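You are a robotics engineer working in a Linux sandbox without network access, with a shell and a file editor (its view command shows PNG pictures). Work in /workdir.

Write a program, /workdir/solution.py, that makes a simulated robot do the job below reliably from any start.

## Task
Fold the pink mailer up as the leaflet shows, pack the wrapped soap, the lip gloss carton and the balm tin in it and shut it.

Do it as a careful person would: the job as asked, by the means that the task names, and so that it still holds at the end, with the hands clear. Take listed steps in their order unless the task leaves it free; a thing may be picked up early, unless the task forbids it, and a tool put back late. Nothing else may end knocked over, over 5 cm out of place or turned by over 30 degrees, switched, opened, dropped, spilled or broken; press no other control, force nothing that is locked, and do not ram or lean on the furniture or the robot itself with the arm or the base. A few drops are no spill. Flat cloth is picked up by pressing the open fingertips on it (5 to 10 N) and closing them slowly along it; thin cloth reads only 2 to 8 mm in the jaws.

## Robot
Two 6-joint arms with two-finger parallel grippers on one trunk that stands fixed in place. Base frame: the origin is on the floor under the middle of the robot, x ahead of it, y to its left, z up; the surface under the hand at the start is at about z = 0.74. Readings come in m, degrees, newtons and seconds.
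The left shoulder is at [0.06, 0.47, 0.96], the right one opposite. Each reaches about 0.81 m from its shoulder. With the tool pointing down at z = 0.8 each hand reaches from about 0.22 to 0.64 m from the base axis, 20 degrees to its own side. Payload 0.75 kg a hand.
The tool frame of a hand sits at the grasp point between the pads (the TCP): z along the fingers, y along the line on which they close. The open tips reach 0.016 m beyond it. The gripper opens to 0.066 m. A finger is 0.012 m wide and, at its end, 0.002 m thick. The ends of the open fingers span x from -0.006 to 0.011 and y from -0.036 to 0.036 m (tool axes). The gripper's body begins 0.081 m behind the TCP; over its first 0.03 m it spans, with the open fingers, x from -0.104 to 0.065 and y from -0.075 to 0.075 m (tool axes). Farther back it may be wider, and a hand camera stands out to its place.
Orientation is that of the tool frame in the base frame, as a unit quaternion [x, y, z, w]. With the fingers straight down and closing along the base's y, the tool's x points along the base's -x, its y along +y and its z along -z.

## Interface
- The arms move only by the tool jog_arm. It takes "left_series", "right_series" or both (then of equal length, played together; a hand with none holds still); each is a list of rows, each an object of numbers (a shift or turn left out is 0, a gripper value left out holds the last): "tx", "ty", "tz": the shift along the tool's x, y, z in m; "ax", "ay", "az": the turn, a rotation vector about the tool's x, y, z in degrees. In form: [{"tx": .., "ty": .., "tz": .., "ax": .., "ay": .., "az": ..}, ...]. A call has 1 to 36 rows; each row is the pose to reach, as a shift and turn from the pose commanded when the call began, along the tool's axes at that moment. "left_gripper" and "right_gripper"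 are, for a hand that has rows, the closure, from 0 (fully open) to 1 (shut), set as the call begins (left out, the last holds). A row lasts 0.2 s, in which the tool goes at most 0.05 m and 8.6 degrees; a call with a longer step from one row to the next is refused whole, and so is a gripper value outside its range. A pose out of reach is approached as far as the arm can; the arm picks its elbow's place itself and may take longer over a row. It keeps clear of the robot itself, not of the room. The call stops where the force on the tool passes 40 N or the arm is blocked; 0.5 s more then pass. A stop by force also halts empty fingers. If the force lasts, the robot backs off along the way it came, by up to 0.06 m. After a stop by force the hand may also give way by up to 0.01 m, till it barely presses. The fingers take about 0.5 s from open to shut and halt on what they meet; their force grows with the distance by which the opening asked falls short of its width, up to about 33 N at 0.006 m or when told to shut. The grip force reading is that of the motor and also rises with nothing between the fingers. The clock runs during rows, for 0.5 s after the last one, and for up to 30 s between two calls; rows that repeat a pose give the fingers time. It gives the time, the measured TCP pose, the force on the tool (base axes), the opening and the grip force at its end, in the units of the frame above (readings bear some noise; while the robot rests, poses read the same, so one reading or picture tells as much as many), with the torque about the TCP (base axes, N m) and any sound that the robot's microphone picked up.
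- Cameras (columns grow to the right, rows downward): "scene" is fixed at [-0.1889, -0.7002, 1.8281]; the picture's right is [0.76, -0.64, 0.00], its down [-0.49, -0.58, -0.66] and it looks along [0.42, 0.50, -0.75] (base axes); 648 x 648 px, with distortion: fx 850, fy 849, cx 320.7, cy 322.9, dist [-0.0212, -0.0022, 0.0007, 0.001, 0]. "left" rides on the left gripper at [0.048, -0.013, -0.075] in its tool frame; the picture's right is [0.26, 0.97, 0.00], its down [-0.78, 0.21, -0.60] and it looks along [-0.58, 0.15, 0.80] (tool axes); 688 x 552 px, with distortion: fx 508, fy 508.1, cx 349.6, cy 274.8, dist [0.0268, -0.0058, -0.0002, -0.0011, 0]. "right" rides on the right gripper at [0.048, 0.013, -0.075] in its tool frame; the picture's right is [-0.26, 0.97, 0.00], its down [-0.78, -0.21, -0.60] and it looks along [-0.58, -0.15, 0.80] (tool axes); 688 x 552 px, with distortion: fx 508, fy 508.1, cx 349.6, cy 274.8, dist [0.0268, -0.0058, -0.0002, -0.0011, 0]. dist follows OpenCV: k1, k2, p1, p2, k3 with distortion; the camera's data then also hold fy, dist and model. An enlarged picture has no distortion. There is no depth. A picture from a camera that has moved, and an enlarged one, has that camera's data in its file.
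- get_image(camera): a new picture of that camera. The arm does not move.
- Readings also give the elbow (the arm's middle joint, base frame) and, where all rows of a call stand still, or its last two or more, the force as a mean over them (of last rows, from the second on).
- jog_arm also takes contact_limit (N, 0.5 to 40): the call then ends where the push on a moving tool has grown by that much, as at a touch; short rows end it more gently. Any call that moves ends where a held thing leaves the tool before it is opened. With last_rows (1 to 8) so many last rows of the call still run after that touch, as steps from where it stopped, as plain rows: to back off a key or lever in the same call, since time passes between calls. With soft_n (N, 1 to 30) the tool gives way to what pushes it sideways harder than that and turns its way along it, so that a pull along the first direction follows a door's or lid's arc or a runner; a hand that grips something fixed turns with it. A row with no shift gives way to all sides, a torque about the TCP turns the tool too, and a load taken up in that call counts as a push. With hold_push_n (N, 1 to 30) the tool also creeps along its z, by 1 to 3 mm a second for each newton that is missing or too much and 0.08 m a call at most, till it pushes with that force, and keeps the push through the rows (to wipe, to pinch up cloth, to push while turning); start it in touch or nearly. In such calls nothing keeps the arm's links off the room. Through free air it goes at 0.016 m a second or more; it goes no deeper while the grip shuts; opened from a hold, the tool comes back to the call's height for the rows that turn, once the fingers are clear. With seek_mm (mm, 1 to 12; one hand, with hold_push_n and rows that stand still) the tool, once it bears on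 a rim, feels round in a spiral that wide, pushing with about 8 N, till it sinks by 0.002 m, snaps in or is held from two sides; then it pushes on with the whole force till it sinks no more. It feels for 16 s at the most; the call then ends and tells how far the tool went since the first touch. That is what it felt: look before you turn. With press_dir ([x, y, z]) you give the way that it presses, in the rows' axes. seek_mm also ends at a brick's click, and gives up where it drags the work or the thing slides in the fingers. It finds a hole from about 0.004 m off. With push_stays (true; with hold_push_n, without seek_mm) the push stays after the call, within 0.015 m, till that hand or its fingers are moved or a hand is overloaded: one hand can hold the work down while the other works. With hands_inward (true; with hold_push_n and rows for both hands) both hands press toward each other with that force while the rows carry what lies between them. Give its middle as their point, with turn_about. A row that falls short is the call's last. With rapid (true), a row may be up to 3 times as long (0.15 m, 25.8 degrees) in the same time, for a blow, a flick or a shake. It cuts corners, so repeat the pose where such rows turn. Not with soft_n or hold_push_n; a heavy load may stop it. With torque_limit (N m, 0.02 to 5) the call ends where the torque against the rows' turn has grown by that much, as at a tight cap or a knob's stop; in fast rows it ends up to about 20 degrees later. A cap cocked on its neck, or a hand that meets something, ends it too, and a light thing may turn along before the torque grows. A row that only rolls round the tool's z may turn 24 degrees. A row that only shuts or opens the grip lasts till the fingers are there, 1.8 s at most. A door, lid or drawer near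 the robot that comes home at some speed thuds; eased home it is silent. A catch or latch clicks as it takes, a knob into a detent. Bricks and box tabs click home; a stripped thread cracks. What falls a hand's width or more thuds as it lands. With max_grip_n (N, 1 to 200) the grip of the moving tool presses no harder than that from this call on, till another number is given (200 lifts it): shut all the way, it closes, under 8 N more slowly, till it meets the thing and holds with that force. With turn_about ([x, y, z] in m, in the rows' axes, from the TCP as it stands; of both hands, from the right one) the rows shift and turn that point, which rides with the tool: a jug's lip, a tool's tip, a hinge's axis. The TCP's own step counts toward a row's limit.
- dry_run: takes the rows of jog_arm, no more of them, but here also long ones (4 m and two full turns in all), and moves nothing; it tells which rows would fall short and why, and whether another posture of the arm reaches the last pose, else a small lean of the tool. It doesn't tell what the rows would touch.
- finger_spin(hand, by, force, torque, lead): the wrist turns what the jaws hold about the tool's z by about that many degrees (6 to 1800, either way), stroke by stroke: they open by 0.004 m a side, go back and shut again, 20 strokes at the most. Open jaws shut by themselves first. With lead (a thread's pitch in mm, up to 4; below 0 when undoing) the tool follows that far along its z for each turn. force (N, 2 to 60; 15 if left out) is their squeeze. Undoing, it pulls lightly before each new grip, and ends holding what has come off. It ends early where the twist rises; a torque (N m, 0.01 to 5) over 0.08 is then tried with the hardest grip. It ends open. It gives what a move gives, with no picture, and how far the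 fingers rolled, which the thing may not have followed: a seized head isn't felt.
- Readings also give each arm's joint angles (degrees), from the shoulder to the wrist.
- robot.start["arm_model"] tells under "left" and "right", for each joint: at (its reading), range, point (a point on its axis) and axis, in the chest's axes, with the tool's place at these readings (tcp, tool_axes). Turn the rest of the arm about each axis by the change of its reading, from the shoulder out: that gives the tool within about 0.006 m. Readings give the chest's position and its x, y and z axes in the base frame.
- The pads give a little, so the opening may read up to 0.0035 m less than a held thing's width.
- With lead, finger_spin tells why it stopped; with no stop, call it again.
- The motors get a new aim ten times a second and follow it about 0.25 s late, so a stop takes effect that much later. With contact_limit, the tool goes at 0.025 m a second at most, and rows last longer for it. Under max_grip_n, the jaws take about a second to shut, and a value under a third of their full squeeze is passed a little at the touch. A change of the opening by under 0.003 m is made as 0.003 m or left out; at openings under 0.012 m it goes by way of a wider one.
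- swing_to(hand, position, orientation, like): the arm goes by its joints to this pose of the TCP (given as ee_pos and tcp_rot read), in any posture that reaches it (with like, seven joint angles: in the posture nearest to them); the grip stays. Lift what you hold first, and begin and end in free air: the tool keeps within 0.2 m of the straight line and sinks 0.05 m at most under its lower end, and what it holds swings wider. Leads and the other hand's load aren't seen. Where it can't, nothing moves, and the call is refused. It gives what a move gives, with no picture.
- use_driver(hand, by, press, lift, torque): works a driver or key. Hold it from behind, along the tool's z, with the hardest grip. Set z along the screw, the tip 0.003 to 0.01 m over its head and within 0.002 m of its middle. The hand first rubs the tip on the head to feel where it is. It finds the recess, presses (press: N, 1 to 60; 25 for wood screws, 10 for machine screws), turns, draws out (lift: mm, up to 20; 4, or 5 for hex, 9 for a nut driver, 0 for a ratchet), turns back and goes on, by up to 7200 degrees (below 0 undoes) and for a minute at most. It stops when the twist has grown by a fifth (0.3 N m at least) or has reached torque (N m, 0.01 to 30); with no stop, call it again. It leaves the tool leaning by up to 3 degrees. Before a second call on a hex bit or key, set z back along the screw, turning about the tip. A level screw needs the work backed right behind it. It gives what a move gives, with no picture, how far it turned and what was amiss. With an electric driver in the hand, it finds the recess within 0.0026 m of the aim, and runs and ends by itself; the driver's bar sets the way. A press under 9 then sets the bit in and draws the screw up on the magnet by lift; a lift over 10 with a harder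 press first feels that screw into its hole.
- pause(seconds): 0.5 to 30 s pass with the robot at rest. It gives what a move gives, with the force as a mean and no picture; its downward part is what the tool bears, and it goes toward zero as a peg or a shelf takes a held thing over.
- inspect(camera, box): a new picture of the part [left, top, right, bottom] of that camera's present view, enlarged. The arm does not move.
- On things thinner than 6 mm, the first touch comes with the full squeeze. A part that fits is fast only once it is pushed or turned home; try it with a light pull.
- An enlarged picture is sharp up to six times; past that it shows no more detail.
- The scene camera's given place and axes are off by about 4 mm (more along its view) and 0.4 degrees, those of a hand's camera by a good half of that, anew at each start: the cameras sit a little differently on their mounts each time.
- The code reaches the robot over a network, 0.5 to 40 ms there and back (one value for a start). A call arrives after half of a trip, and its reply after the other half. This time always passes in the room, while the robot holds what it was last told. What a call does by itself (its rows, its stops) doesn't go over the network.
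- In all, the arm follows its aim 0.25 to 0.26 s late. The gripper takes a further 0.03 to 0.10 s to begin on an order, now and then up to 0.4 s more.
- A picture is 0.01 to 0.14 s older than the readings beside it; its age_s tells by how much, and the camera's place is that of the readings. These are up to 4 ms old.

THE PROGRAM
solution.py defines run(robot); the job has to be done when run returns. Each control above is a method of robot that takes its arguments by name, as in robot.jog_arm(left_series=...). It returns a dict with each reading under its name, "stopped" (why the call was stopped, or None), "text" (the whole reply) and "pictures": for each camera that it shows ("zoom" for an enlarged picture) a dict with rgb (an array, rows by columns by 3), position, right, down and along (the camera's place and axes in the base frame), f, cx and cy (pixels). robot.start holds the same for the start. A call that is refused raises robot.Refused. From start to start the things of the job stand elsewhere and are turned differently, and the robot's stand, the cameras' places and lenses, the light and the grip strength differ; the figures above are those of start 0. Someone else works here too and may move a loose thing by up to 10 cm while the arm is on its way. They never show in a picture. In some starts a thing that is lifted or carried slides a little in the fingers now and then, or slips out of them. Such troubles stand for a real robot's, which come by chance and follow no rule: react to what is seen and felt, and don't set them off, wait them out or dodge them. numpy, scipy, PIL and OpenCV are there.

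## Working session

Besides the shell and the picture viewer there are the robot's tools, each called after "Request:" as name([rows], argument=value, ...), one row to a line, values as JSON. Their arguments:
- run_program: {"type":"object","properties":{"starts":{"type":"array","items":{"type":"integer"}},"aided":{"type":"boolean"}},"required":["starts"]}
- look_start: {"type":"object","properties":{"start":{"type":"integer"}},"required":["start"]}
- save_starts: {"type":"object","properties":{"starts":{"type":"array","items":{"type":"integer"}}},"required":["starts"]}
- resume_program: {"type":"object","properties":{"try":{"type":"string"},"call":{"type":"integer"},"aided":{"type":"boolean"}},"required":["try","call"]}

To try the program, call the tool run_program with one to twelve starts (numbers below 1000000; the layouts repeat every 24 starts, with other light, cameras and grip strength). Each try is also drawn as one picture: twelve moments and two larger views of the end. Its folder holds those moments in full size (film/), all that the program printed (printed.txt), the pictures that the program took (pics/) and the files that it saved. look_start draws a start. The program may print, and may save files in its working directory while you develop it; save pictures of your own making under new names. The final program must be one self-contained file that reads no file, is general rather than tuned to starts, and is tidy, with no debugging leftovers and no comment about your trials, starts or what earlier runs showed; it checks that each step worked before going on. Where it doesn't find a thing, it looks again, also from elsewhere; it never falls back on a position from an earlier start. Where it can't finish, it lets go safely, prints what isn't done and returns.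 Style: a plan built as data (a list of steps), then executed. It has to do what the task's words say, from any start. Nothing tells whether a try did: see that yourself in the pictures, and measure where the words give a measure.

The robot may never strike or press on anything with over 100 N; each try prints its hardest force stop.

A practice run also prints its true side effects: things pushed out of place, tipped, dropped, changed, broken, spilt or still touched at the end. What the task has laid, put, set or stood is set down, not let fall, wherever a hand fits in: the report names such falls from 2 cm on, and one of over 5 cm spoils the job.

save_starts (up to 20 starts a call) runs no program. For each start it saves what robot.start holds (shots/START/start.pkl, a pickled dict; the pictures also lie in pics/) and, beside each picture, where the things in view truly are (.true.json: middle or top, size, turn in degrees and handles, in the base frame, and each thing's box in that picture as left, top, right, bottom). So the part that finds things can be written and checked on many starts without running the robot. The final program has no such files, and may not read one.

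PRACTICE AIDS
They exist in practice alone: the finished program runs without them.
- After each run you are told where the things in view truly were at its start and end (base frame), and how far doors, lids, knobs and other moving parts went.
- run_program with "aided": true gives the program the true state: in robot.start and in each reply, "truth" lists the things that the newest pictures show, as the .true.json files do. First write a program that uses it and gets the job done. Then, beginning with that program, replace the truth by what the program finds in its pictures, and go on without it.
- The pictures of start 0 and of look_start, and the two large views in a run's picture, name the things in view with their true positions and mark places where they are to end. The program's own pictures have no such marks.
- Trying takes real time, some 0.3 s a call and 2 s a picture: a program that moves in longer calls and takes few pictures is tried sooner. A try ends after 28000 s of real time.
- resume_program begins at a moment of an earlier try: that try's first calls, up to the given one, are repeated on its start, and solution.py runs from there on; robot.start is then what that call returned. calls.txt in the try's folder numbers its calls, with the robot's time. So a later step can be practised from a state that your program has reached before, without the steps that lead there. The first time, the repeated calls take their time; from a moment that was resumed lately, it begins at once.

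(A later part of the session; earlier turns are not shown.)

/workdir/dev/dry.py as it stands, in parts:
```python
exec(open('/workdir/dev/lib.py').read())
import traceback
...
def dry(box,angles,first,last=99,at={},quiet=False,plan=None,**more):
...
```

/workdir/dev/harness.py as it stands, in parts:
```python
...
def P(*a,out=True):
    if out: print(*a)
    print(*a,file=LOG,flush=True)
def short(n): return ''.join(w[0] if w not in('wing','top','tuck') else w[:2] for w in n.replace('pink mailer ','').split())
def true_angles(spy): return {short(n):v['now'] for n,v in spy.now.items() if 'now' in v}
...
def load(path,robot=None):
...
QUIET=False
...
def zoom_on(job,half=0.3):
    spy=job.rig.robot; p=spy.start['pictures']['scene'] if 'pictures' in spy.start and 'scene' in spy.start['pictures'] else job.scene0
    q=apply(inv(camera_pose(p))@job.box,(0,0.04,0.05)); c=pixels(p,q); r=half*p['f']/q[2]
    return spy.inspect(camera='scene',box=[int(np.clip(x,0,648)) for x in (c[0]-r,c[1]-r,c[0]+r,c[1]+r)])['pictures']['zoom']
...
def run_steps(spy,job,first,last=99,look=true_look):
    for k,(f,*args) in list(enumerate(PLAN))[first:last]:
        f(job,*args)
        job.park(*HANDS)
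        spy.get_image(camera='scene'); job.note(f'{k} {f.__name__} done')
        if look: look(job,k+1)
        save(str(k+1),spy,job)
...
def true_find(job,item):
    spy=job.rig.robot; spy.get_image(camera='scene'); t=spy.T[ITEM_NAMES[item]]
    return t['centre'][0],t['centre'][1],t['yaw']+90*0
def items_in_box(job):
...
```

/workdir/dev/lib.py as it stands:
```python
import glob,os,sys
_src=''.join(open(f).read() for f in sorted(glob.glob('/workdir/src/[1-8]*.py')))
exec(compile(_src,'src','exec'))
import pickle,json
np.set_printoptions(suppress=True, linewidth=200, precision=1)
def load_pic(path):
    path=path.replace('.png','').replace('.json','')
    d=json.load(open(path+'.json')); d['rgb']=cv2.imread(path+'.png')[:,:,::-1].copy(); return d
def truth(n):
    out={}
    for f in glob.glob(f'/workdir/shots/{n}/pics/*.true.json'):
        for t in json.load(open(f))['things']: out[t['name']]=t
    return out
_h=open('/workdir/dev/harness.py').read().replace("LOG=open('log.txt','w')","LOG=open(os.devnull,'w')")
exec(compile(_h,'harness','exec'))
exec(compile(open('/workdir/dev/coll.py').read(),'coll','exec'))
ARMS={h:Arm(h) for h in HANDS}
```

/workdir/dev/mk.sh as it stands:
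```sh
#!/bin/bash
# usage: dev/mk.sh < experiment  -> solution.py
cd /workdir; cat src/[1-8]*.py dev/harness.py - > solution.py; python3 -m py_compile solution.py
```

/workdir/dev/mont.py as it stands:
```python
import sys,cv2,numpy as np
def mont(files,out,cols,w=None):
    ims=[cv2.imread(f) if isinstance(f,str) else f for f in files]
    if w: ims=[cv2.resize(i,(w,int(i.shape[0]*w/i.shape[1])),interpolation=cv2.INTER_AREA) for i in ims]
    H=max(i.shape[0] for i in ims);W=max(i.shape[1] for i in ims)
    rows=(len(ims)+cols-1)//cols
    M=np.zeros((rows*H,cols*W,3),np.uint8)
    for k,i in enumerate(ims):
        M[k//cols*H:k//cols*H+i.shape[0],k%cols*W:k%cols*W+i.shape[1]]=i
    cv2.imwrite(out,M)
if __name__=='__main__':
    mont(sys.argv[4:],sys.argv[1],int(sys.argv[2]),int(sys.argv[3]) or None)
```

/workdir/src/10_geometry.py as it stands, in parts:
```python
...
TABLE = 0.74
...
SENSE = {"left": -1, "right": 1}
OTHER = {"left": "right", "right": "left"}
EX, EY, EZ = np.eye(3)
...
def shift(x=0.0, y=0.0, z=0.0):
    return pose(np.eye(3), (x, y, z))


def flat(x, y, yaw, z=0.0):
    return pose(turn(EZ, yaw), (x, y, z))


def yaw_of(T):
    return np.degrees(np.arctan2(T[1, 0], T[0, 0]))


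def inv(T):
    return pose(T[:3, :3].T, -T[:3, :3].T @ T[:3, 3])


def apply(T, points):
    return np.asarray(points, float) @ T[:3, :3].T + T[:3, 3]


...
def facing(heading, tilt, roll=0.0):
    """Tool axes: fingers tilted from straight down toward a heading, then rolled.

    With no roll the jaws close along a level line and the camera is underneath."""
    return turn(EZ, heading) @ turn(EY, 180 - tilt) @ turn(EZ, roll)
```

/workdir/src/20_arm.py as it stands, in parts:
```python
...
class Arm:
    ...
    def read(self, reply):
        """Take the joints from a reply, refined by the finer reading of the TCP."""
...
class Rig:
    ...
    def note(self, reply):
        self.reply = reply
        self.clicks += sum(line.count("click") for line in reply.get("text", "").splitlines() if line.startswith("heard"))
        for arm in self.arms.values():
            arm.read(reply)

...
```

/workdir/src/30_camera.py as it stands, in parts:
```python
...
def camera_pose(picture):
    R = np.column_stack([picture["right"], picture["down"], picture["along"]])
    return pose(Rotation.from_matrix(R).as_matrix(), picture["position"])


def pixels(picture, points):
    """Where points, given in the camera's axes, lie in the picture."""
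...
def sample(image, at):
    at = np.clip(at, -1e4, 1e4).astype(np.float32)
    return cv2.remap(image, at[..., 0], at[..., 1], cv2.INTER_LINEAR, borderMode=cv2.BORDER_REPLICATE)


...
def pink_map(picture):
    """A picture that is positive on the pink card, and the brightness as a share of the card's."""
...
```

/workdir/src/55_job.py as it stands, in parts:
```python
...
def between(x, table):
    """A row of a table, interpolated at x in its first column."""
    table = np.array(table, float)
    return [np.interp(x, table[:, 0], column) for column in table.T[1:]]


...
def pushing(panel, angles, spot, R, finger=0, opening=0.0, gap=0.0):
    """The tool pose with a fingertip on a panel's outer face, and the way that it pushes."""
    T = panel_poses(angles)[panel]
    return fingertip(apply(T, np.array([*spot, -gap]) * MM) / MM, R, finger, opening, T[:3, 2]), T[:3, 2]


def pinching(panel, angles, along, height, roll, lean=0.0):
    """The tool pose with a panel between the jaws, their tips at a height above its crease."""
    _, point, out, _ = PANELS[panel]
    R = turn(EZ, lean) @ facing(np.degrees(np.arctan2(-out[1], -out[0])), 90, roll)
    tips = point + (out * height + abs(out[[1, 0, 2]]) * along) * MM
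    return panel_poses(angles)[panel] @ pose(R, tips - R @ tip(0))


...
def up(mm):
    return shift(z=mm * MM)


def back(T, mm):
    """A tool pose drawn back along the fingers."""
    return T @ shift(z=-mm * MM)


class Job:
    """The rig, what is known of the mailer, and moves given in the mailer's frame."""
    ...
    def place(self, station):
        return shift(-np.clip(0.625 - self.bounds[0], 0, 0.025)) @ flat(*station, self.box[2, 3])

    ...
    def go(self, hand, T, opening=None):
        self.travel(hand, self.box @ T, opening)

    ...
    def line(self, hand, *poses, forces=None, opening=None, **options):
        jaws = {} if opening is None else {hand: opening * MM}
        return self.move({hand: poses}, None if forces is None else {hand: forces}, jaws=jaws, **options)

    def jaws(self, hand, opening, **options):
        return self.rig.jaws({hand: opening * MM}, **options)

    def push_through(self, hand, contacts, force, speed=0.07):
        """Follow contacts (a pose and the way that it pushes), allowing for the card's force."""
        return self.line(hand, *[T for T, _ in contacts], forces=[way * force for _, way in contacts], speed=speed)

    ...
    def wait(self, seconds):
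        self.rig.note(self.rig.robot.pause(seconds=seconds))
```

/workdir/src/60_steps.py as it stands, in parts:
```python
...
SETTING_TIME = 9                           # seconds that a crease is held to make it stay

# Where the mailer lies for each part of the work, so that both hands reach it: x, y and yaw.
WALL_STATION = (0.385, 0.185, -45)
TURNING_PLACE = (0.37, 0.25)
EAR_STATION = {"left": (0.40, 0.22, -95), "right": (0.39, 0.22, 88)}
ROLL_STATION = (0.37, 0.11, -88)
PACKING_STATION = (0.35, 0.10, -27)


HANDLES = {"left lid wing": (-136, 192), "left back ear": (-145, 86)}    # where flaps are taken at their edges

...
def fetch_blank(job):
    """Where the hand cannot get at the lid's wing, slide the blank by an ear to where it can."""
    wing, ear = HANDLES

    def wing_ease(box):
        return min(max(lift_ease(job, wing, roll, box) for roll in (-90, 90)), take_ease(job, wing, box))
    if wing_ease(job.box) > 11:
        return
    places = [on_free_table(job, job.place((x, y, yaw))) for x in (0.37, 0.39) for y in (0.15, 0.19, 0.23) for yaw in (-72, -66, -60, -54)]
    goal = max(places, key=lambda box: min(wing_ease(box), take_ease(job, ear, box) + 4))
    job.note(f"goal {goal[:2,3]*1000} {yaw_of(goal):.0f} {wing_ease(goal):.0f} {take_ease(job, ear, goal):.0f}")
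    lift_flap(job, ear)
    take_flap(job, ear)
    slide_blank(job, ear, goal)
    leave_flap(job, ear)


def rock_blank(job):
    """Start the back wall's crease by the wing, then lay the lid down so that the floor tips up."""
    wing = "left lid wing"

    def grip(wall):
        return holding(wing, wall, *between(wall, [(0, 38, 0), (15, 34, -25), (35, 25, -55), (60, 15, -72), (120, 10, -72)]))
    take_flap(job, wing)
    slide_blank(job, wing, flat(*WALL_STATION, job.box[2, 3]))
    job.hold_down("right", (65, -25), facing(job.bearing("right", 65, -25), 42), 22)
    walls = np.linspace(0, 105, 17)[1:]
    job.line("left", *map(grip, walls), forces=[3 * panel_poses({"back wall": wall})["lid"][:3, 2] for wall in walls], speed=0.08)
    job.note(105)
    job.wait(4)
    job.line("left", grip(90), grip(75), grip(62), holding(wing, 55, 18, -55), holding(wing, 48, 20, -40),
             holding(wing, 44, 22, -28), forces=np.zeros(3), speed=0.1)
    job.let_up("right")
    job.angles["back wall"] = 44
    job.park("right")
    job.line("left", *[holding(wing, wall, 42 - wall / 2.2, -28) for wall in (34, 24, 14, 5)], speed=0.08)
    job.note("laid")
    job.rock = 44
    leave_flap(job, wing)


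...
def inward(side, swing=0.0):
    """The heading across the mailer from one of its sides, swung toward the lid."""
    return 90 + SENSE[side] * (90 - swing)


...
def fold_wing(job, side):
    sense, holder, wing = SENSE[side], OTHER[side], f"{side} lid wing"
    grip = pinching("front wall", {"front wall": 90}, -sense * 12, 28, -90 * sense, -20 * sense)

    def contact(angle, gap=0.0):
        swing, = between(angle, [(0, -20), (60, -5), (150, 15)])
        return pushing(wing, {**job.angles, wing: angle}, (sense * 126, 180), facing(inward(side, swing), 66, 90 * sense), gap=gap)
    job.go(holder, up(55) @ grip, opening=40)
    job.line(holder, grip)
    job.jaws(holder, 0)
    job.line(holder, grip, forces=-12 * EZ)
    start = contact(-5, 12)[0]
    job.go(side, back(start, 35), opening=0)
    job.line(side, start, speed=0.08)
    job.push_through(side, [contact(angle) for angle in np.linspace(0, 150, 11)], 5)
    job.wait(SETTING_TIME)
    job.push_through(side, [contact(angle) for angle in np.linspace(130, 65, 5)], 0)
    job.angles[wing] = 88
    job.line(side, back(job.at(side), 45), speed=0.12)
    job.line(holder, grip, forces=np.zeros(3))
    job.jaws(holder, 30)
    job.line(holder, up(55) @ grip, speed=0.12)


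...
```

```bash
cd /workdir; grep 'NOTE\|STOP' runs/073_start22/log.txt | grep -v 'hardest' | cut -c1-400 | tail -5; sed -n 150,158p runs/073_start22/calls.txt; grep 'NOTE' runs/073_start3/log.txt | grep -v 'hardest' | cut -c1-300; grep CK runs/073_start3/log.txt | tr '\n' ' '; ls runs/073_start3/pics | grep zoom.png | tr '\n' ' '; python3 dev/mont.py /tmp/m.png 3 500 $(ls runs/073_start3/pics/*zoom.png | tail -9)
```

```text
NOTE 155 ["left hand out of reach, approached as far as the arm can: row 7 (row 7: the arm would meet the robot's body; short by 0.003 m and 0.0 degrees)"]
150 383.9 s jog_arm
151 386.9 s jog_arm
152 396.4 s pause
153 398.3 s jog_arm
154 399.4 s jog_arm
155 401.4 s jog_arm
156 402.1 s swing_to
157 402.1 s get_image
NOTE 218 ['heard: click, click']
NOTE 260 ['heard: click, click']
CK 0 33 CK 1 36 CK 2 53 CK 3 73 CK 4 84 CK 5 99 CK 6 109 CK 7 130 CK 8 140 CK 9 163 CK 10 180 CK 11 228 CK 12 270 CK 13 287 CK 14 304 CK 15 313 CK 16 326 CK 17 341 CK 18 354 CK 19 366 CK 20 387 041_zoom.png 044_zoom.png 066_zoom.png 093_zoom.png 107_zoom.png 125_zoom.png 136_zoom.png 160_zoom.png 171_zoom.png 197_zoom.png 215_zoom.png 266_zoom.png 310_zoom.png 328_zoom.png 346_zoom.png 355_zoom.png 368_zoom.png 383_zoom.png 396_zoom.png 408_zoom.png 429_zoom.png 
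```

View /tmp/m.png

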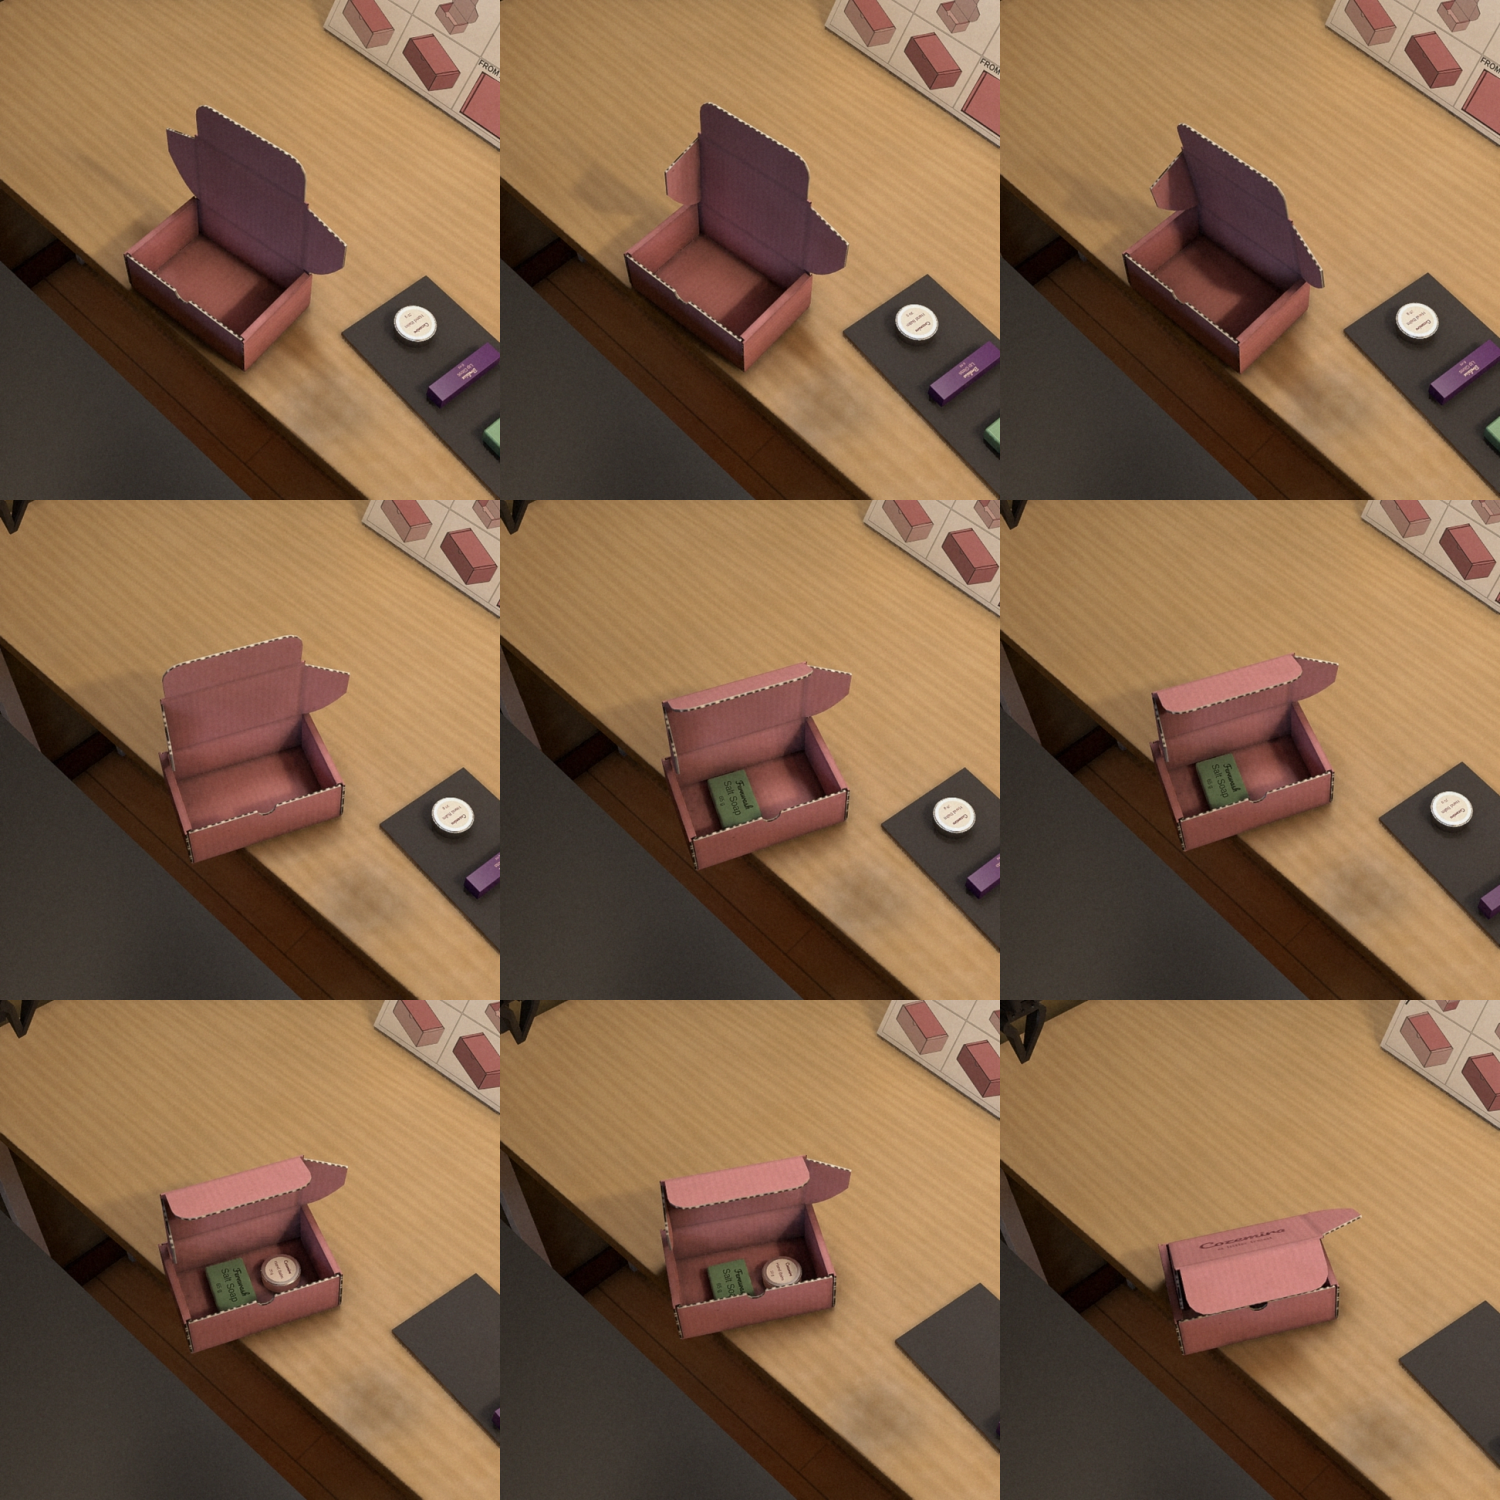

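```bash
cd /workdir; cat > /tmp/t.py <<'E'
exec(open('/workdir/dev/lib.py').read())
tiles=[]
for n in range(24):
    p=load_pic(f'shots/{n}/pics/000_scene'); t=truth(n)['pink mailer']
    step=0.0035
    x,y=np.meshgrid(np.arange(0.75,0.08,-step),np.arange(0.45,-0.4,-step),indexing='ij')
    at=pixels(p,apply(inv(camera_pose(p)),np.stack([x,y,np.full_like(x,TABLE)],-1)))
    im=sample(p['rgb'],at).copy(); im=np.clip(im*(170/np.percentile(im,90)),0,255).astype(np.uint8)
    for gx in (0.2,0.25,0.3,0.6): im[int((0.75-gx)/step),::3]=(0,255,255)
    im[::3,int((0.45-0.1)/step)]=(0,255,255)
    cv2.putText(im,f"{n} x{t['centre'][0]*1000:.0f}",(2,12),0,0.45,(0,0,255),1); tiles.append(im)
cv2.imwrite('/tmp/m.png',np.vstack([np.hstack(tiles[i:i+6]) for i in range(0,24,6)])[:,:,::-1])
E
python3 /tmp/t.py
```

```text
(no output)
```

View /tmp/m.png

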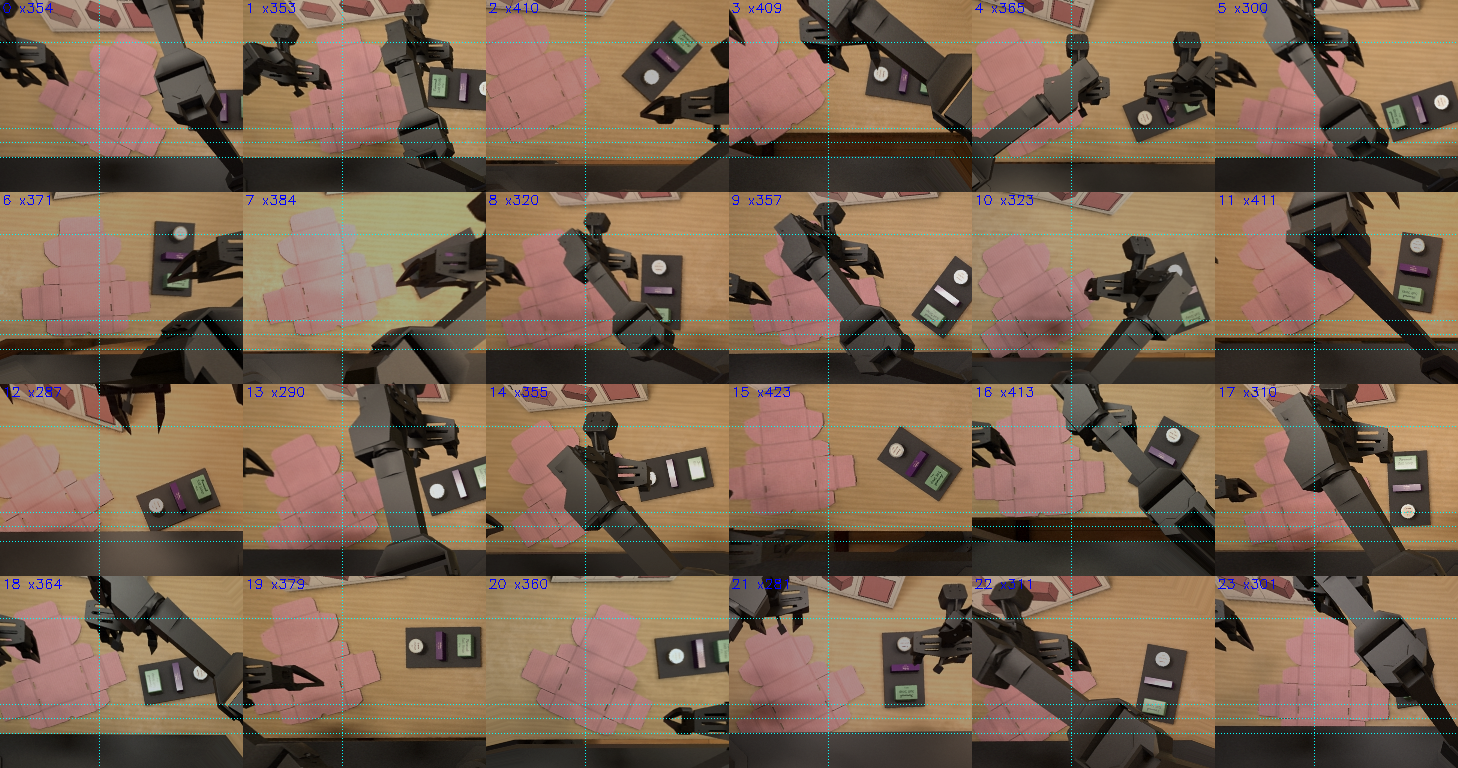

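```bash
cd /workdir; cat > /tmp/e.py <<'E'
def run(robot):
    global QUIET; QUIET=True
    spy,job=load('073_start3/ck_13.pkl',robot)
    side='right'
    sense, holder, wing = SENSE[side], OTHER[side], f"{side} lid wing"
    P({short(k):round(v) for k,v in job.angles.items()})
    grip = pinching("front wall", {"front wall": 90}, -sense * 12, 28, -90 * sense, -20 * sense)
    def contact(angle, gap=0.0):
        swing, = between(angle, [(0, -20), (60, -5), (150, 15)])
        return pushing(wing, {**job.angles, wing: angle}, (sense * 126, 180), facing(inward(side, swing), 66, 90 * sense), gap=gap)
    job.go(holder, up(55) @ grip, opening=40)
    job.line(holder, grip)
    job.jaws(holder, 0)
    job.line(holder, grip, forces=-12 * EZ)
    start = contact(-5, 12)[0]
    job.go(side, back(start, 35), opening=0)
    job.line(side, start, speed=0.08); zoom_on(job,0.2); job.note('start')
    for a in (15,40,65,90,120):
        job.push_through(side, [contact(a-12),contact(a)], 5); zoom_on(job,0.2); job.note(a)
E
dev/mk.sh < /tmp/e.py
```

```text
(no output)
```

Request:
resume_program(try="073_start3", call=287, aided=true)

```text
start 3: the program ran to its end; ended at 695 s after 17 calls; force stops 0; side effects: gift front is still touched; gift lid is still touched; gift right dust is still touched; picture: runs/074_start3/film.png
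truly, at the start (base frame, m): pink mailer middle [0.409, 0.287, 0.741], turned -56.0 degrees; wrapped soap middle [0.451, -0.255, 0.755], turned 170.0 degrees; pink mailer inside top [0.413, 0.29, 0.743], turned -56.0 degrees; lip gloss carton middle [0.465, -0.171, 0.755], turned 170.0 degrees; balm tin middle [0.478, -0.092, 0.754], turned 170.0 degrees; pink mailer right outer wall middle [0.48, 0.184, 0.741], turned to -0.0 degrees (shut 90.0, open 0.0); pink mailer right front ear middle [0.401, 0.141, 0.741], turned to -0.0 degrees (shut 90.0, open 0.0); pink mailer front wall middle [0.335, 0.236, 0.741], turned to 0.0 degrees (shut 90.0, open 0.0); pink mailer right wall top middle [0.5, 0.156, 0.741], turned to 0.0 degrees (shut 90.0, open 0.0); pink mailer right inner wall middle [0.519, 0.127, 0.741], turned to 0.0 degrees (shut 90.0, open 0.0); pink mailer right back ear middle [0.549, 0.242, 0.741], turned to 0.0 degrees (shut 90.0, open 0.0); pink mailer back wall middle [0.484, 0.339, 0.741], turned to -0.0 degrees (shut 90.0, open 0.0); pink mailer left front ear middle [0.27, 0.333, 0.741], turned to -0.0 degrees (shut 90.0, open 0.0); pink mailer left outer wall middle [0.339, 0.391, 0.741], turned to -0.0 degrees (shut 90.0, open 0.0); project board middle [0.465, -0.171, 0.743], turned 170.0 degrees; pink mailer left back ear middle [0.417, 0.434, 0.741], turned to 0.0 degrees (shut 90.0, open 0.0)
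truly, at the end (base frame, m): pink mailer middle [0.351, 0.114, 0.743], turned -87.0 degrees; pink mailer inside top [0.355, 0.114, 0.745], turned -87.0 degrees; lip gloss carton middle [0.465, -0.171, 0.755], turned 170.0 degrees; balm tin middle [0.478, -0.092, 0.754], turned 170.0 degrees; pink mailer front wall middle [0.292, 0.111, 0.773], turned to 91.2 degrees (shut 90.0, open 0.0); pink mailer right lid wing middle [0.38, 0.012, 0.857], turned to 23.1 degrees (shut 90.0, open 0.0); pink mailer right wall top middle [0.354, 0.024, 0.807], turned to 82.6 degrees (shut 90.0, open 0.0); pink mailer left inner wall middle [0.346, 0.2, 0.777], turned to 99.1 degrees (shut 90.0, open 0.0); pink mailer lid middle [0.383, 0.115, 0.861], turned to 21.4 degrees (shut 90.0, open 0.0); pink mailer left outer wall middle [0.345, 0.207, 0.775], turned to 89.7 degrees (shut 90.0, open 0.0); pink mailer right back ear middle [0.387, 0.025, 0.774], turned to 89.6 degrees (shut 90.0, open 0.0); pink mailer right inner wall middle [0.355, 0.028, 0.776], turned to 96.6 degrees (shut 90.0, open 0.0); pink mailer right outer wall middle [0.355, 0.02, 0.775], turned to 90.0 degrees (shut 90.0, open 0.0); pink mailer left back ear middle [0.378, 0.205, 0.774], turned to 89.5 degrees (shut 90.0, open 0.0); pink mailer tuck flap middle [0.348, 0.113, 0.938], turned to 0.4 degrees (shut 90.0, open 0.0); pink mailer left lid wing middle [0.357, 0.198, 0.852], turned to 84.6 degrees (shut 90.0, open 0.0)
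truly, parts that move: pink mailer right outer wall turns from 90 (shut) to 0 (open) degrees: -0 at the start, -0.3 to 90.5 on the way, 90 at the end; pink mailer right front ear turns from 90 (shut) to 0 (open) degrees: -0 at the start, -5.6 to 146.8 on the way, 89.5 at the end; pink mailer front wall turns from 90 (shut) to 0 (open) degrees: 0 at the start, 0 to 138.6 on the way, 91.2 at the end; pink mailer right wall top turns from 90 (shut) to 0 (open) degrees: 0 at the start, 0 to 93.3 on the way, 82.6 at the end; pink mailer right inner wall turns from 90 (shut) to 0 (open) degrees: 0 at the start, 0 to 107.3 on the way, 96.6 at the end; pink mailer right back ear turns from 90 (shut) to 0 (open) degrees: 0 at the start, -22.3 to 144.9 on the way, 89.6 at the end; pink mailer back wall turns from 90 (shut) to 0 (open) degrees: -0 at the start, -0.1 to 145.8 on the way, 91 at the end; pink mailer left front ear turns from 90 (shut) to 0 (open) degrees: -0 at the start, -5.6 to 154.7 on the way, 89.5 at the end
{'fw': 90, 'bw': 89, 'l': -2, 'tuf': 0, 'lfe': 90, 'lbe': 90, 'low': 90, 'lwto': 80, 'liw': 99, 'llwi': 88, 'rfe': 87, 'rbe': 86, 'row': 90, 'rwto': 99, 'riw': 81, 'rlwi': 1}
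```

```bash
cd /workdir; d=$(ls -d runs/* | tail -1); grep -v 'hardest' $d/log.txt | cut -c1-300; python3 dev/mont.py /tmp/m.png 3 500 $(ls $d/pics/*zoom.png | tail -6)
```

```text
{'fw': 90, 'bw': 89, 'l': -2, 'tuf': 0, 'lfe': 90, 'lbe': 90, 'low': 90, 'lwto': 80, 'liw': 99, 'llwi': 88, 'rfe': 87, 'rbe': 86, 'row': 90, 'rwto': 99, 'riw': 81, 'rlwi': 1}
#294 start l:m[ 0 -1 -1] op2 r:m[ 0 -0 -1] op0 box(-0,-3,0,z1,t0) bw=89 fw=90 lbe=90 lfe=90 liw=99 low=90 lwto=80 rfe=90 riw=100 rwto=80
#296 15 l:m[ 0 -2 -1] op2 r:m[-4 -6  2] op0 box(-0,-3,0,z2,t1) rbe=90 rlwi=7
#298 40 l:m[ 0 -2 -1] op2 r:m[-4 -3  3] op0 box(-0,-3,0,z3,t3) rlwi=16 row=90
#300 65 l:m[ 0 -2 -1] op2 r:m[-1  2  6] op0 box(-0,-3,0,z4,t4) rlwi=26
#302 90 l:m[ 1 -3 -1] op2 r:m[1 7 9] op0 box(-0,-3,0,z6,t5) l=20 riw=97 rlwi=23 rwto=82
#304 120 l:m[-1 -2 -1] op2 r:m[ 8 13  5] op0 box(-1,-4,0,z2,t2) 
```

View /tmp/m.png

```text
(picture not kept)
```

```bash
cd /workdir; python3 - <<'E'
p='src/60_steps.py'; s=open(p).read()
s=s.replace("""        swing, = between(angle, [(0, -20), (60, -5), (150, 15)])
        return pushing(wing, {**job.angles, wing: angle}, (sense * 126, 180), facing(inward(side, swing), 66, 90 * sense), gap=gap)""",
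"""        swing, give = between(angle, [(0, -20, 0), (15, -16, 12), (35, -11, 18), (60, -5, 14), (90, 2, 4), (150, 15, -6)])
        angles = {**job.angles, wing: angle, "lid": job.angles["lid"] + give}
        return pushing(wing, angles, (sense * 122, 168), facing(inward(side, swing), 66, 90 * sense), gap=gap)""")
s=s.replace("""    job.push_through(side, [contact(angle) for angle in np.linspace(0, 150, 11)], 5)
    job.wait(SETTING_TIME)""","""    for angle in np.linspace(0, 150, 11):
        job.push_through(side, [contact(angle)], 5); job.note(angle); P(true_angles(job.rig.robot).get('l'))
    job.wait(SETTING_TIME)""")
open(p,'w').write(s)
E
cat > /tmp/e.py <<'E'
def run(robot):
    global QUIET; QUIET=True
    spy,job=load('073_start3/ck_13.pkl',robot)
    run_steps(spy,job,13,14)
E
dev/mk.sh < /tmp/e.py
```

```text
(no output)
```

Request:
resume_program(try="073_start3", call=287, aided=true)

```text
start 3: the program ran to its end; ended at 725 s after 27 calls; force stops 0; side effects: none; picture: runs/075_start3/film.png
truly, at the start (base frame, m): pink mailer middle [0.409, 0.287, 0.741], turned -56.0 degrees; wrapped soap middle [0.451, -0.255, 0.755], turned 170.0 degrees; pink mailer inside top [0.413, 0.29, 0.743], turned -56.0 degrees; lip gloss carton middle [0.465, -0.171, 0.755], turned 170.0 degrees; balm tin middle [0.478, -0.092, 0.754], turned 170.0 degrees; pink mailer right outer wall middle [0.48, 0.184, 0.741], turned to -0.0 degrees (shut 90.0, open 0.0); pink mailer right front ear middle [0.401, 0.141, 0.741], turned to -0.0 degrees (shut 90.0, open 0.0); pink mailer front wall middle [0.335, 0.236, 0.741], turned to 0.0 degrees (shut 90.0, open 0.0); pink mailer right wall top middle [0.5, 0.156, 0.741], turned to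 0.0 degrees (shut 90.0, open 0.0); pink mailer right inner wall middle [0.519, 0.127, 0.741], turned to 0.0 degrees (shut 90.0, open 0.0); pink mailer right back ear middle [0.549, 0.242, 0.741], turned to 0.0 degrees (shut 90.0, open 0.0); pink mailer back wall middle [0.484, 0.339, 0.741], turned to -0.0 degrees (shut 90.0, open 0.0); pink mailer left front ear middle [0.27, 0.333, 0.741], turned to -0.0 degrees (shut 90.0, open 0.0); pink mailer left outer wall middle [0.339, 0.391, 0.741], turned to -0.0 degrees (shut 90.0, open 0.0); project board middle [0.465, -0.171, 0.743], turned 170.0 degrees; pink mailer left back ear middle [0.417, 0.434, 0.741], turned to 0.0 degrees (shut 90.0, open 0.0)
truly, at the end (base frame, m): pink mailer middle [0.351, 0.113, 0.741], turned -87.0 degrees; wrapped soap middle [0.451, -0.255, 0.755], turned 170.0 degrees; pink mailer inside top [0.355, 0.113, 0.743], turned -87.0 degrees; lip gloss carton middle [0.465, -0.171, 0.755], turned 170.0 degrees; balm tin middle [0.478, -0.092, 0.754], turned 170.0 degrees; pink mailer left lid wing middle [0.386, 0.198, 0.864], turned to 87.7 degrees (shut 90.0, open 0.0); pink mailer left wall top middle [0.347, 0.203, 0.805], turned to 80.1 degrees (shut 90.0, open 0.0); pillow mist middle [0.486, -0.62, 0.786], turned -90.0 degrees; pink mailer left outer wall middle [0.346, 0.207, 0.773], turned to 89.6 degrees (shut 90.0, open 0.0); pink mailer left inner wall middle [0.347, 0.199, 0.775], turned to 99.1 degrees (shut 90.0, open 0.0); pink mailer left back ear middle [0.38, 0.205, 0.772], turned to 89.5 degrees (shut 90.0, open 0.0); pink mailer tuck flap middle [0.417, 0.116, 0.947], turned to 0.4 degrees (shut 90.0, open 0.0); project board middle [0.465, -0.171, 0.743], turned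 170.0 degrees; pink mailer lid middle [0.413, 0.116, 0.862], turned to -1.5 degrees (shut 90.0, open 0.0); earplugs middle [0.476, -0.7, 0.752], turned -78.0 degrees; pink mailer front wall middle [0.292, 0.11, 0.773], turned to 89.7 degrees (shut 90.0, open 0.0)
truly, parts that move: pink mailer right outer wall turns from 90 (shut) to 0 (open) degrees: -0 at the start, -0.3 to 90.5 on the way, 89.6 at the end; pink mailer right front ear turns from 90 (shut) to 0 (open) degrees: -0 at the start, -5.6 to 146.8 on the way, 89.5 at the end; pink mailer front wall turns from 90 (shut) to 0 (open) degrees: 0 at the start, 0 to 138.6 on the way, 89.7 at the end; pink mailer right wall top turns from 90 (shut) to 0 (open) degrees: 0 at the start, 0 to 93.3 on the way, 79.5 at the end; pink mailer right inner wall turns from 90 (shut) to 0 (open) degrees: 0 at the start, 0 to 107.3 on the way, 99.8 at the end; pink mailer right back ear turns from 90 (shut) to 0 (open) degrees: 0 at the start, -22.3 to 144.9 on the way, 89.5 at the end; pink mailer back wall turns from 90 (shut) to 0 (open) degrees: -0 at the start, -0.1 to 145.8 on the way, 89.1 at the end; pink mailer left front ear turns from 90 (shut) to 0 (open) degrees: -0 at the start, -5.6 to 154.7 on the way, 89.5 at the end
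None
None
None
None
None
None
None
-0.8
-2.5
-3.9
-5.1
```

```bash
cd /workdir; d=$(ls -d runs/* | tail -1); grep -v 'hardest' $d/log.txt | cut -c1-300
```

```text
#294 0.0 l:m[ 0 -2 -1] op2 r:m[-4 -6  1] op0 box(-0,-4,0,z1,t0) fw=90 lbe=90 lfe=90 liw=99 low=90 lwto=80 rbe=90 rfe=90 rlwi=3 row=90 rwto=80
None
#295 15.0 l:m[-0 -2 -1] op2 r:m[-4 -4  1] op0 box(-0,-4,0,z3,t2) riw=100 rlwi=14
None
#296 30.0 l:m[-0 -3 -1] op2 r:m[-3 -4  1] op0 box(-0,-4,0,z3,t2) rlwi=34
None
#297 45.0 l:m[-0 -3 -1] op2 r:m[-4 -6  1] op0 box(-0,-4,0,z3,t2) rlwi=52
None
#298 60.0 l:m[-0 -3 -1] op2 r:m[-4 -5  2] op0 box(-0,-4,0,z3,t2) rlwi=66
None
#299 75.0 l:m[-0 -2 -1] op2 r:m[-4 -6  2] op0 box(-0,-4,0,z3,t2) rlwi=79
None
#300 90.0 l:m[-0 -2 -1] op2 r:m[-2 -4  3] op0 box(-0,-4,0,z2,t1) rlwi=92
None
#301 105.0 l:m[-0 -2 -1] op2 r:m[-2 -3  3] op0 box(-0,-4,0,z1,t0) rlwi=108
-0.8
#302 120.0 l:m[-0 -2 -1] op2 r:m[-0 -0  2] op0 box(-0,-4,0,z0,t0) rlwi=122
-2.5
#303 135.0 l:m[-0 -2 -1] op2 r:m[1 0 1] op0 box(-0,-4,0,z0,t0) rlwi=137
-3.9
#304 150.0 l:m[-0 -2 -1] op2 r:m[2 2 1] op0 box(-0,-4,0,z0,t0) rlwi=156
-5.1
#313 13 fold_wing done l:m[ 0 -1  2] op30 r:m[ 0  0 -1] op0 box(-0,-4,0,z0,t0) bw=89 l=-2 llwi=88
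CK 14 314
```

```bash
cd /workdir; python3 - <<'E'
p='src/60_steps.py'; s=open(p).read()
s=s.replace("""    for angle in np.linspace(0, 150, 11):
        job.push_through(side, [contact(angle)], 5); job.note(angle); P(true_angles(job.rig.robot).get('l'))
""","""    job.push_through(side, [contact(angle) for angle in np.linspace(0, 150, 11)], 5)
""")
open(p,'w').write(s)
E
cat > /tmp/d1.py <<'E'
exec(open('/workdir/dev/dry.py').read())
for dx in (0,0.03):
    Job.place=lambda s,st:shift(dx)@flat(*st,s.box[2,3])
    print(dx); dry(flat(0.385,0.185,-45,TABLE),{'fw':80,'bw':84},5,99,quiet=True,bounds=(0.585+3*dx,0.66))
E
time python3 /tmp/d1.py | cut -c1-200
```

```text
0
 5 turn_mailer       table=64 stand=65 leaflet=64 board=76 wall=113 base=105 margin=25 j2=-17 -j3=-120 -jump=-9
 6 fold_ears         table=14 stand=58 leaflet=-5 board=15 wall=58 base=88 margin=11 j2=-17 -j3=-142 -jump=-6
 7 turn_mailer       table=64 stand=32 leaflet=64 board=107 wall=113 base=105 margin=19 j2=-17 -j3=-132 -jump=-10
 8 fold_ears         table=14 stand=28 leaflet=20 board=15 wall=58 base=59 margin=13 j2=-17 -j3=-139 -jump=-7
 9 straighten_lid    table=31 stand=116 leaflet=51 board=15 wall=57 base=105 margin=13 j2=-17 -j3=-120 -jump=-9
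10 roll_side         table=30 stand=50 leaflet=130 board=5 wall=113 base=105 margin=12 j2=-17 -j3=-138 -jump=-12
11 roll_side         table=30 stand=49 leaflet=145 board=40 wall=97 base=105 margin=7 j2=-17 -j3=-133 -jump=-24
12 fold_wing         table=65 stand=54 leaflet=18 board=59 wall=113 base=105 margin=14 j2=-17 -j3=-127 -jump=-7
13 fold_wing         table=65 stand=51 leaflet=1 board=42 wall=113 base=105 margin=10 j2=-17 -j3=-120 -jump=-7
14 turn_mailer       table=70 stand=37 leaflet=169 board=37 wall=113 base=105 margin=24 j2=-17 -j3=-120 -jump=-5
15 pack              table=40 stand=39 leaflet=147 board=82 wall=500 base=106 margin=13 j2=-17 -j3=-123 -jump=-4
16 pack              table=43 stand=67 leaflet=146 board=84 wall=501 base=106 margin=13 j2=-17 -j3=-122 -jump=-7
17 pack              table=36 stand=73 leaflet=78 board=88 wall=506 base=106 margin=13 j2=-17 -j3=-119 -jump=-7
18 crease_tuck       table=82 stand=18 leaflet=209 board=83 wall=113 base=105 margin=14 j2=-17 -j3=-120 -jump=-11
19 shut_lid          table=106 stand=65 leaflet=101 board=45 wall=113 base=105 margin=16 j2=-17 -j3=-120 -jump=-5
0.03
 5 turn_mailer       table=64 stand=68 leaflet=124 board=76 wall=113 base=105 margin=20 j2=-17 -j3=-120 -jump=-9
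 6 fold_ears         table=14 stand=88 leaflet=55 board=15 wall=64 base=105 margin=7 j2=-17 -j3=-136 -jump=-5
 7 turn_mailer       table=64 stand=33 leaflet=124 board=108 wall=113 base=105 margin=20 j2=-17 -j3=-130 -jump=-10
 8 fold_ears         table=14 stand=58 leaflet=80 board=15 wall=63 base=89 margin=9 j2=-17 -j3=-133 -jump=-7
 9 straighten_lid    table=31 stand=146 leaflet=111 board=15 wall=86 base=105 margin=9 j2=-17 -j3=-120 -jump=-10
10 roll_side         table=30 stand=80 leaflet=190 board=5 wall=113 base=105 margin=10 j2=-17 -j3=-132 -jump=-11
11 roll_side         table=30 stand=77 leaflet=205 board=40 wall=98 base=105 margin=8 j2=-17 -j3=-127 -jump=-22
12 fold_wing         table=65 stand=84 leaflet=78 board=59 wall=113 base=105 margin=11 j2=-17 -j3=-121 -jump=-7
13 fold_wing         table=65 stand=81 leaflet=61 board=42 wall=113 base=105 margin=3 j2=-17 -j3=-120 -jump=-9
14 turn_mailer       table=70 stand=66 leaflet=242 board=37 wall=113 base=105 margin=21 j2=-19 -j3=-120 -jump=-6
15 pack              table=40 stand=39 leaflet=224 board=92 wall=500 base=106 margin=10 j2=-17 -j3=-123 -jump=-4
16 pack              table=43 stand=90 leaflet=223 board=94 wall=501 base=106 margin=10 j2=-17 -j3=-122 -jump=-7
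17 pack              table=36 stand=90 leaflet=168 board=87 wall=506 base=106 margin=9 j2=-17 -j3=-119 -jump=-7
18 crease_tuck       table=82 stand=20 leaflet=292 board=83 wall=113 base=105 margin=16 j2=-17 -j3=-120 -jump=-11
19 shut_lid          table=106 stand=90 leaflet=161 board=45 wall=113 base=105 margin=13 j2=-17 -j3=-120 -jump=-5
real	0m9.060s
user	0m8.830s
sys	0m0.240s
```

```bash
cd /workdir; python3 - <<'E'
p='src/60_steps.py'; s=open(p).read()
a=s.index('# Where the mailer lies for each'); b=s.index('HANDLES =')
s=s[:a]+'''# Where the mailer lies for each part of the work, so that both hands reach it:
# x (on a near and on a far table), y and yaw.
WALL_STATION = (0.385, 0.385, 0.185, -45)
TURNING_PLACE = (0.37, 0.25)
EAR_STATION = {"left": (0.395, 0.41, 0.22, -95), "right": (0.375, 0.40, 0.22, 88)}
ROLL_STATION = (0.355, 0.39, 0.11, -88)
PACKING_STATION = (0.35, 0.38, 0.10, -27)

'''+s[b:]
s=s.replace("flat(*WALL_STATION, job.box[2, 3])","job.place(WALL_STATION)")
s=s.replace("job.place((x, y, yaw))) for x in (0.37, 0.39)","job.place((x - 0.025, x, y, yaw))) for x in (0.37, 0.39)")
open(p,'w').write(s)
p='src/55_job.py'; s=open(p).read()
s=s.replace("""        return shift(-np.clip(0.625 - self.bounds[0], 0, 0.025)) @ flat(*station, self.box[2, 3])""",
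"""        return flat(np.interp(self.bounds[0], (0.585, 0.675), station[:2]), *station[2:], self.box[2, 3])""")
open(p,'w').write(s)
p='dev/harness.py'; s=open(p).read()
s=s.replace("    return t['centre'][0],t['centre'][1],t['yaw']+90*0","    return *apply(job.rig.C,t['centre'])[:2],t['yaw']+yaw_of(job.rig.C)")
open(p,'w').write(s)
E
ls runs/*/look_*.pkl | sed 's/.look.*//' | uniq -c
cat > /tmp/v.py <<'E'
exec(open('/workdir/dev/lib.py').read())
tiles=[]
for f in ['073_start3/look_3','073_start3/look_7','073_start3/look_13','073_start22/look_5','073_start22/look_7','053_start0/look_6','053_start0/look_9','071_start12/look_3']:
    d=pickle.load(open(f'runs/{f}.pkl','rb')); p=d['pic']; pink_map(p)
    if not tiles: print({k:(v.shape if hasattr(v,'shape') else v) for k,v in p.items()})
    h=np.clip(p['hue']*128+32,0,255).astype(np.uint8)
    tiles.append(cv2.resize(np.hstack([p['rgb'][:,:,::-1],cv2.applyColorMap(h,cv2.COLORMAP_JET)]),(760,380),interpolation=cv2.INTER_AREA))
cv2.imwrite('/tmp/m.png',np.vstack([np.hstack(tiles[i:i+2]) for i in range(0,8,2)]))
E
python3 /tmp/v.py
```

```text
      5 runs/051_start0
      6 runs/051_start12
      6 runs/052_start0
      6 runs/052_start12
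     21 runs/053_start0
      4 runs/053_start12
      1 runs/055_start0
      7 runs/070_start0
     11 runs/071_start12
      7 runs/071_start22
      4 runs/071_start3
      9 runs/073_start22
     21 runs/073_start3
      1 runs/075_start3
{'position': (3,), 'right': (3,), 'down': (3,), 'along': (3,), 'f': 1113.8, 'cx': 420.2, 'cy': 323.0, 'age_s': 0.082, 'rgb': (648, 648, 3), 'hue': (648, 648), 'light': (648, 648), 'pink': (648, 648)}
```

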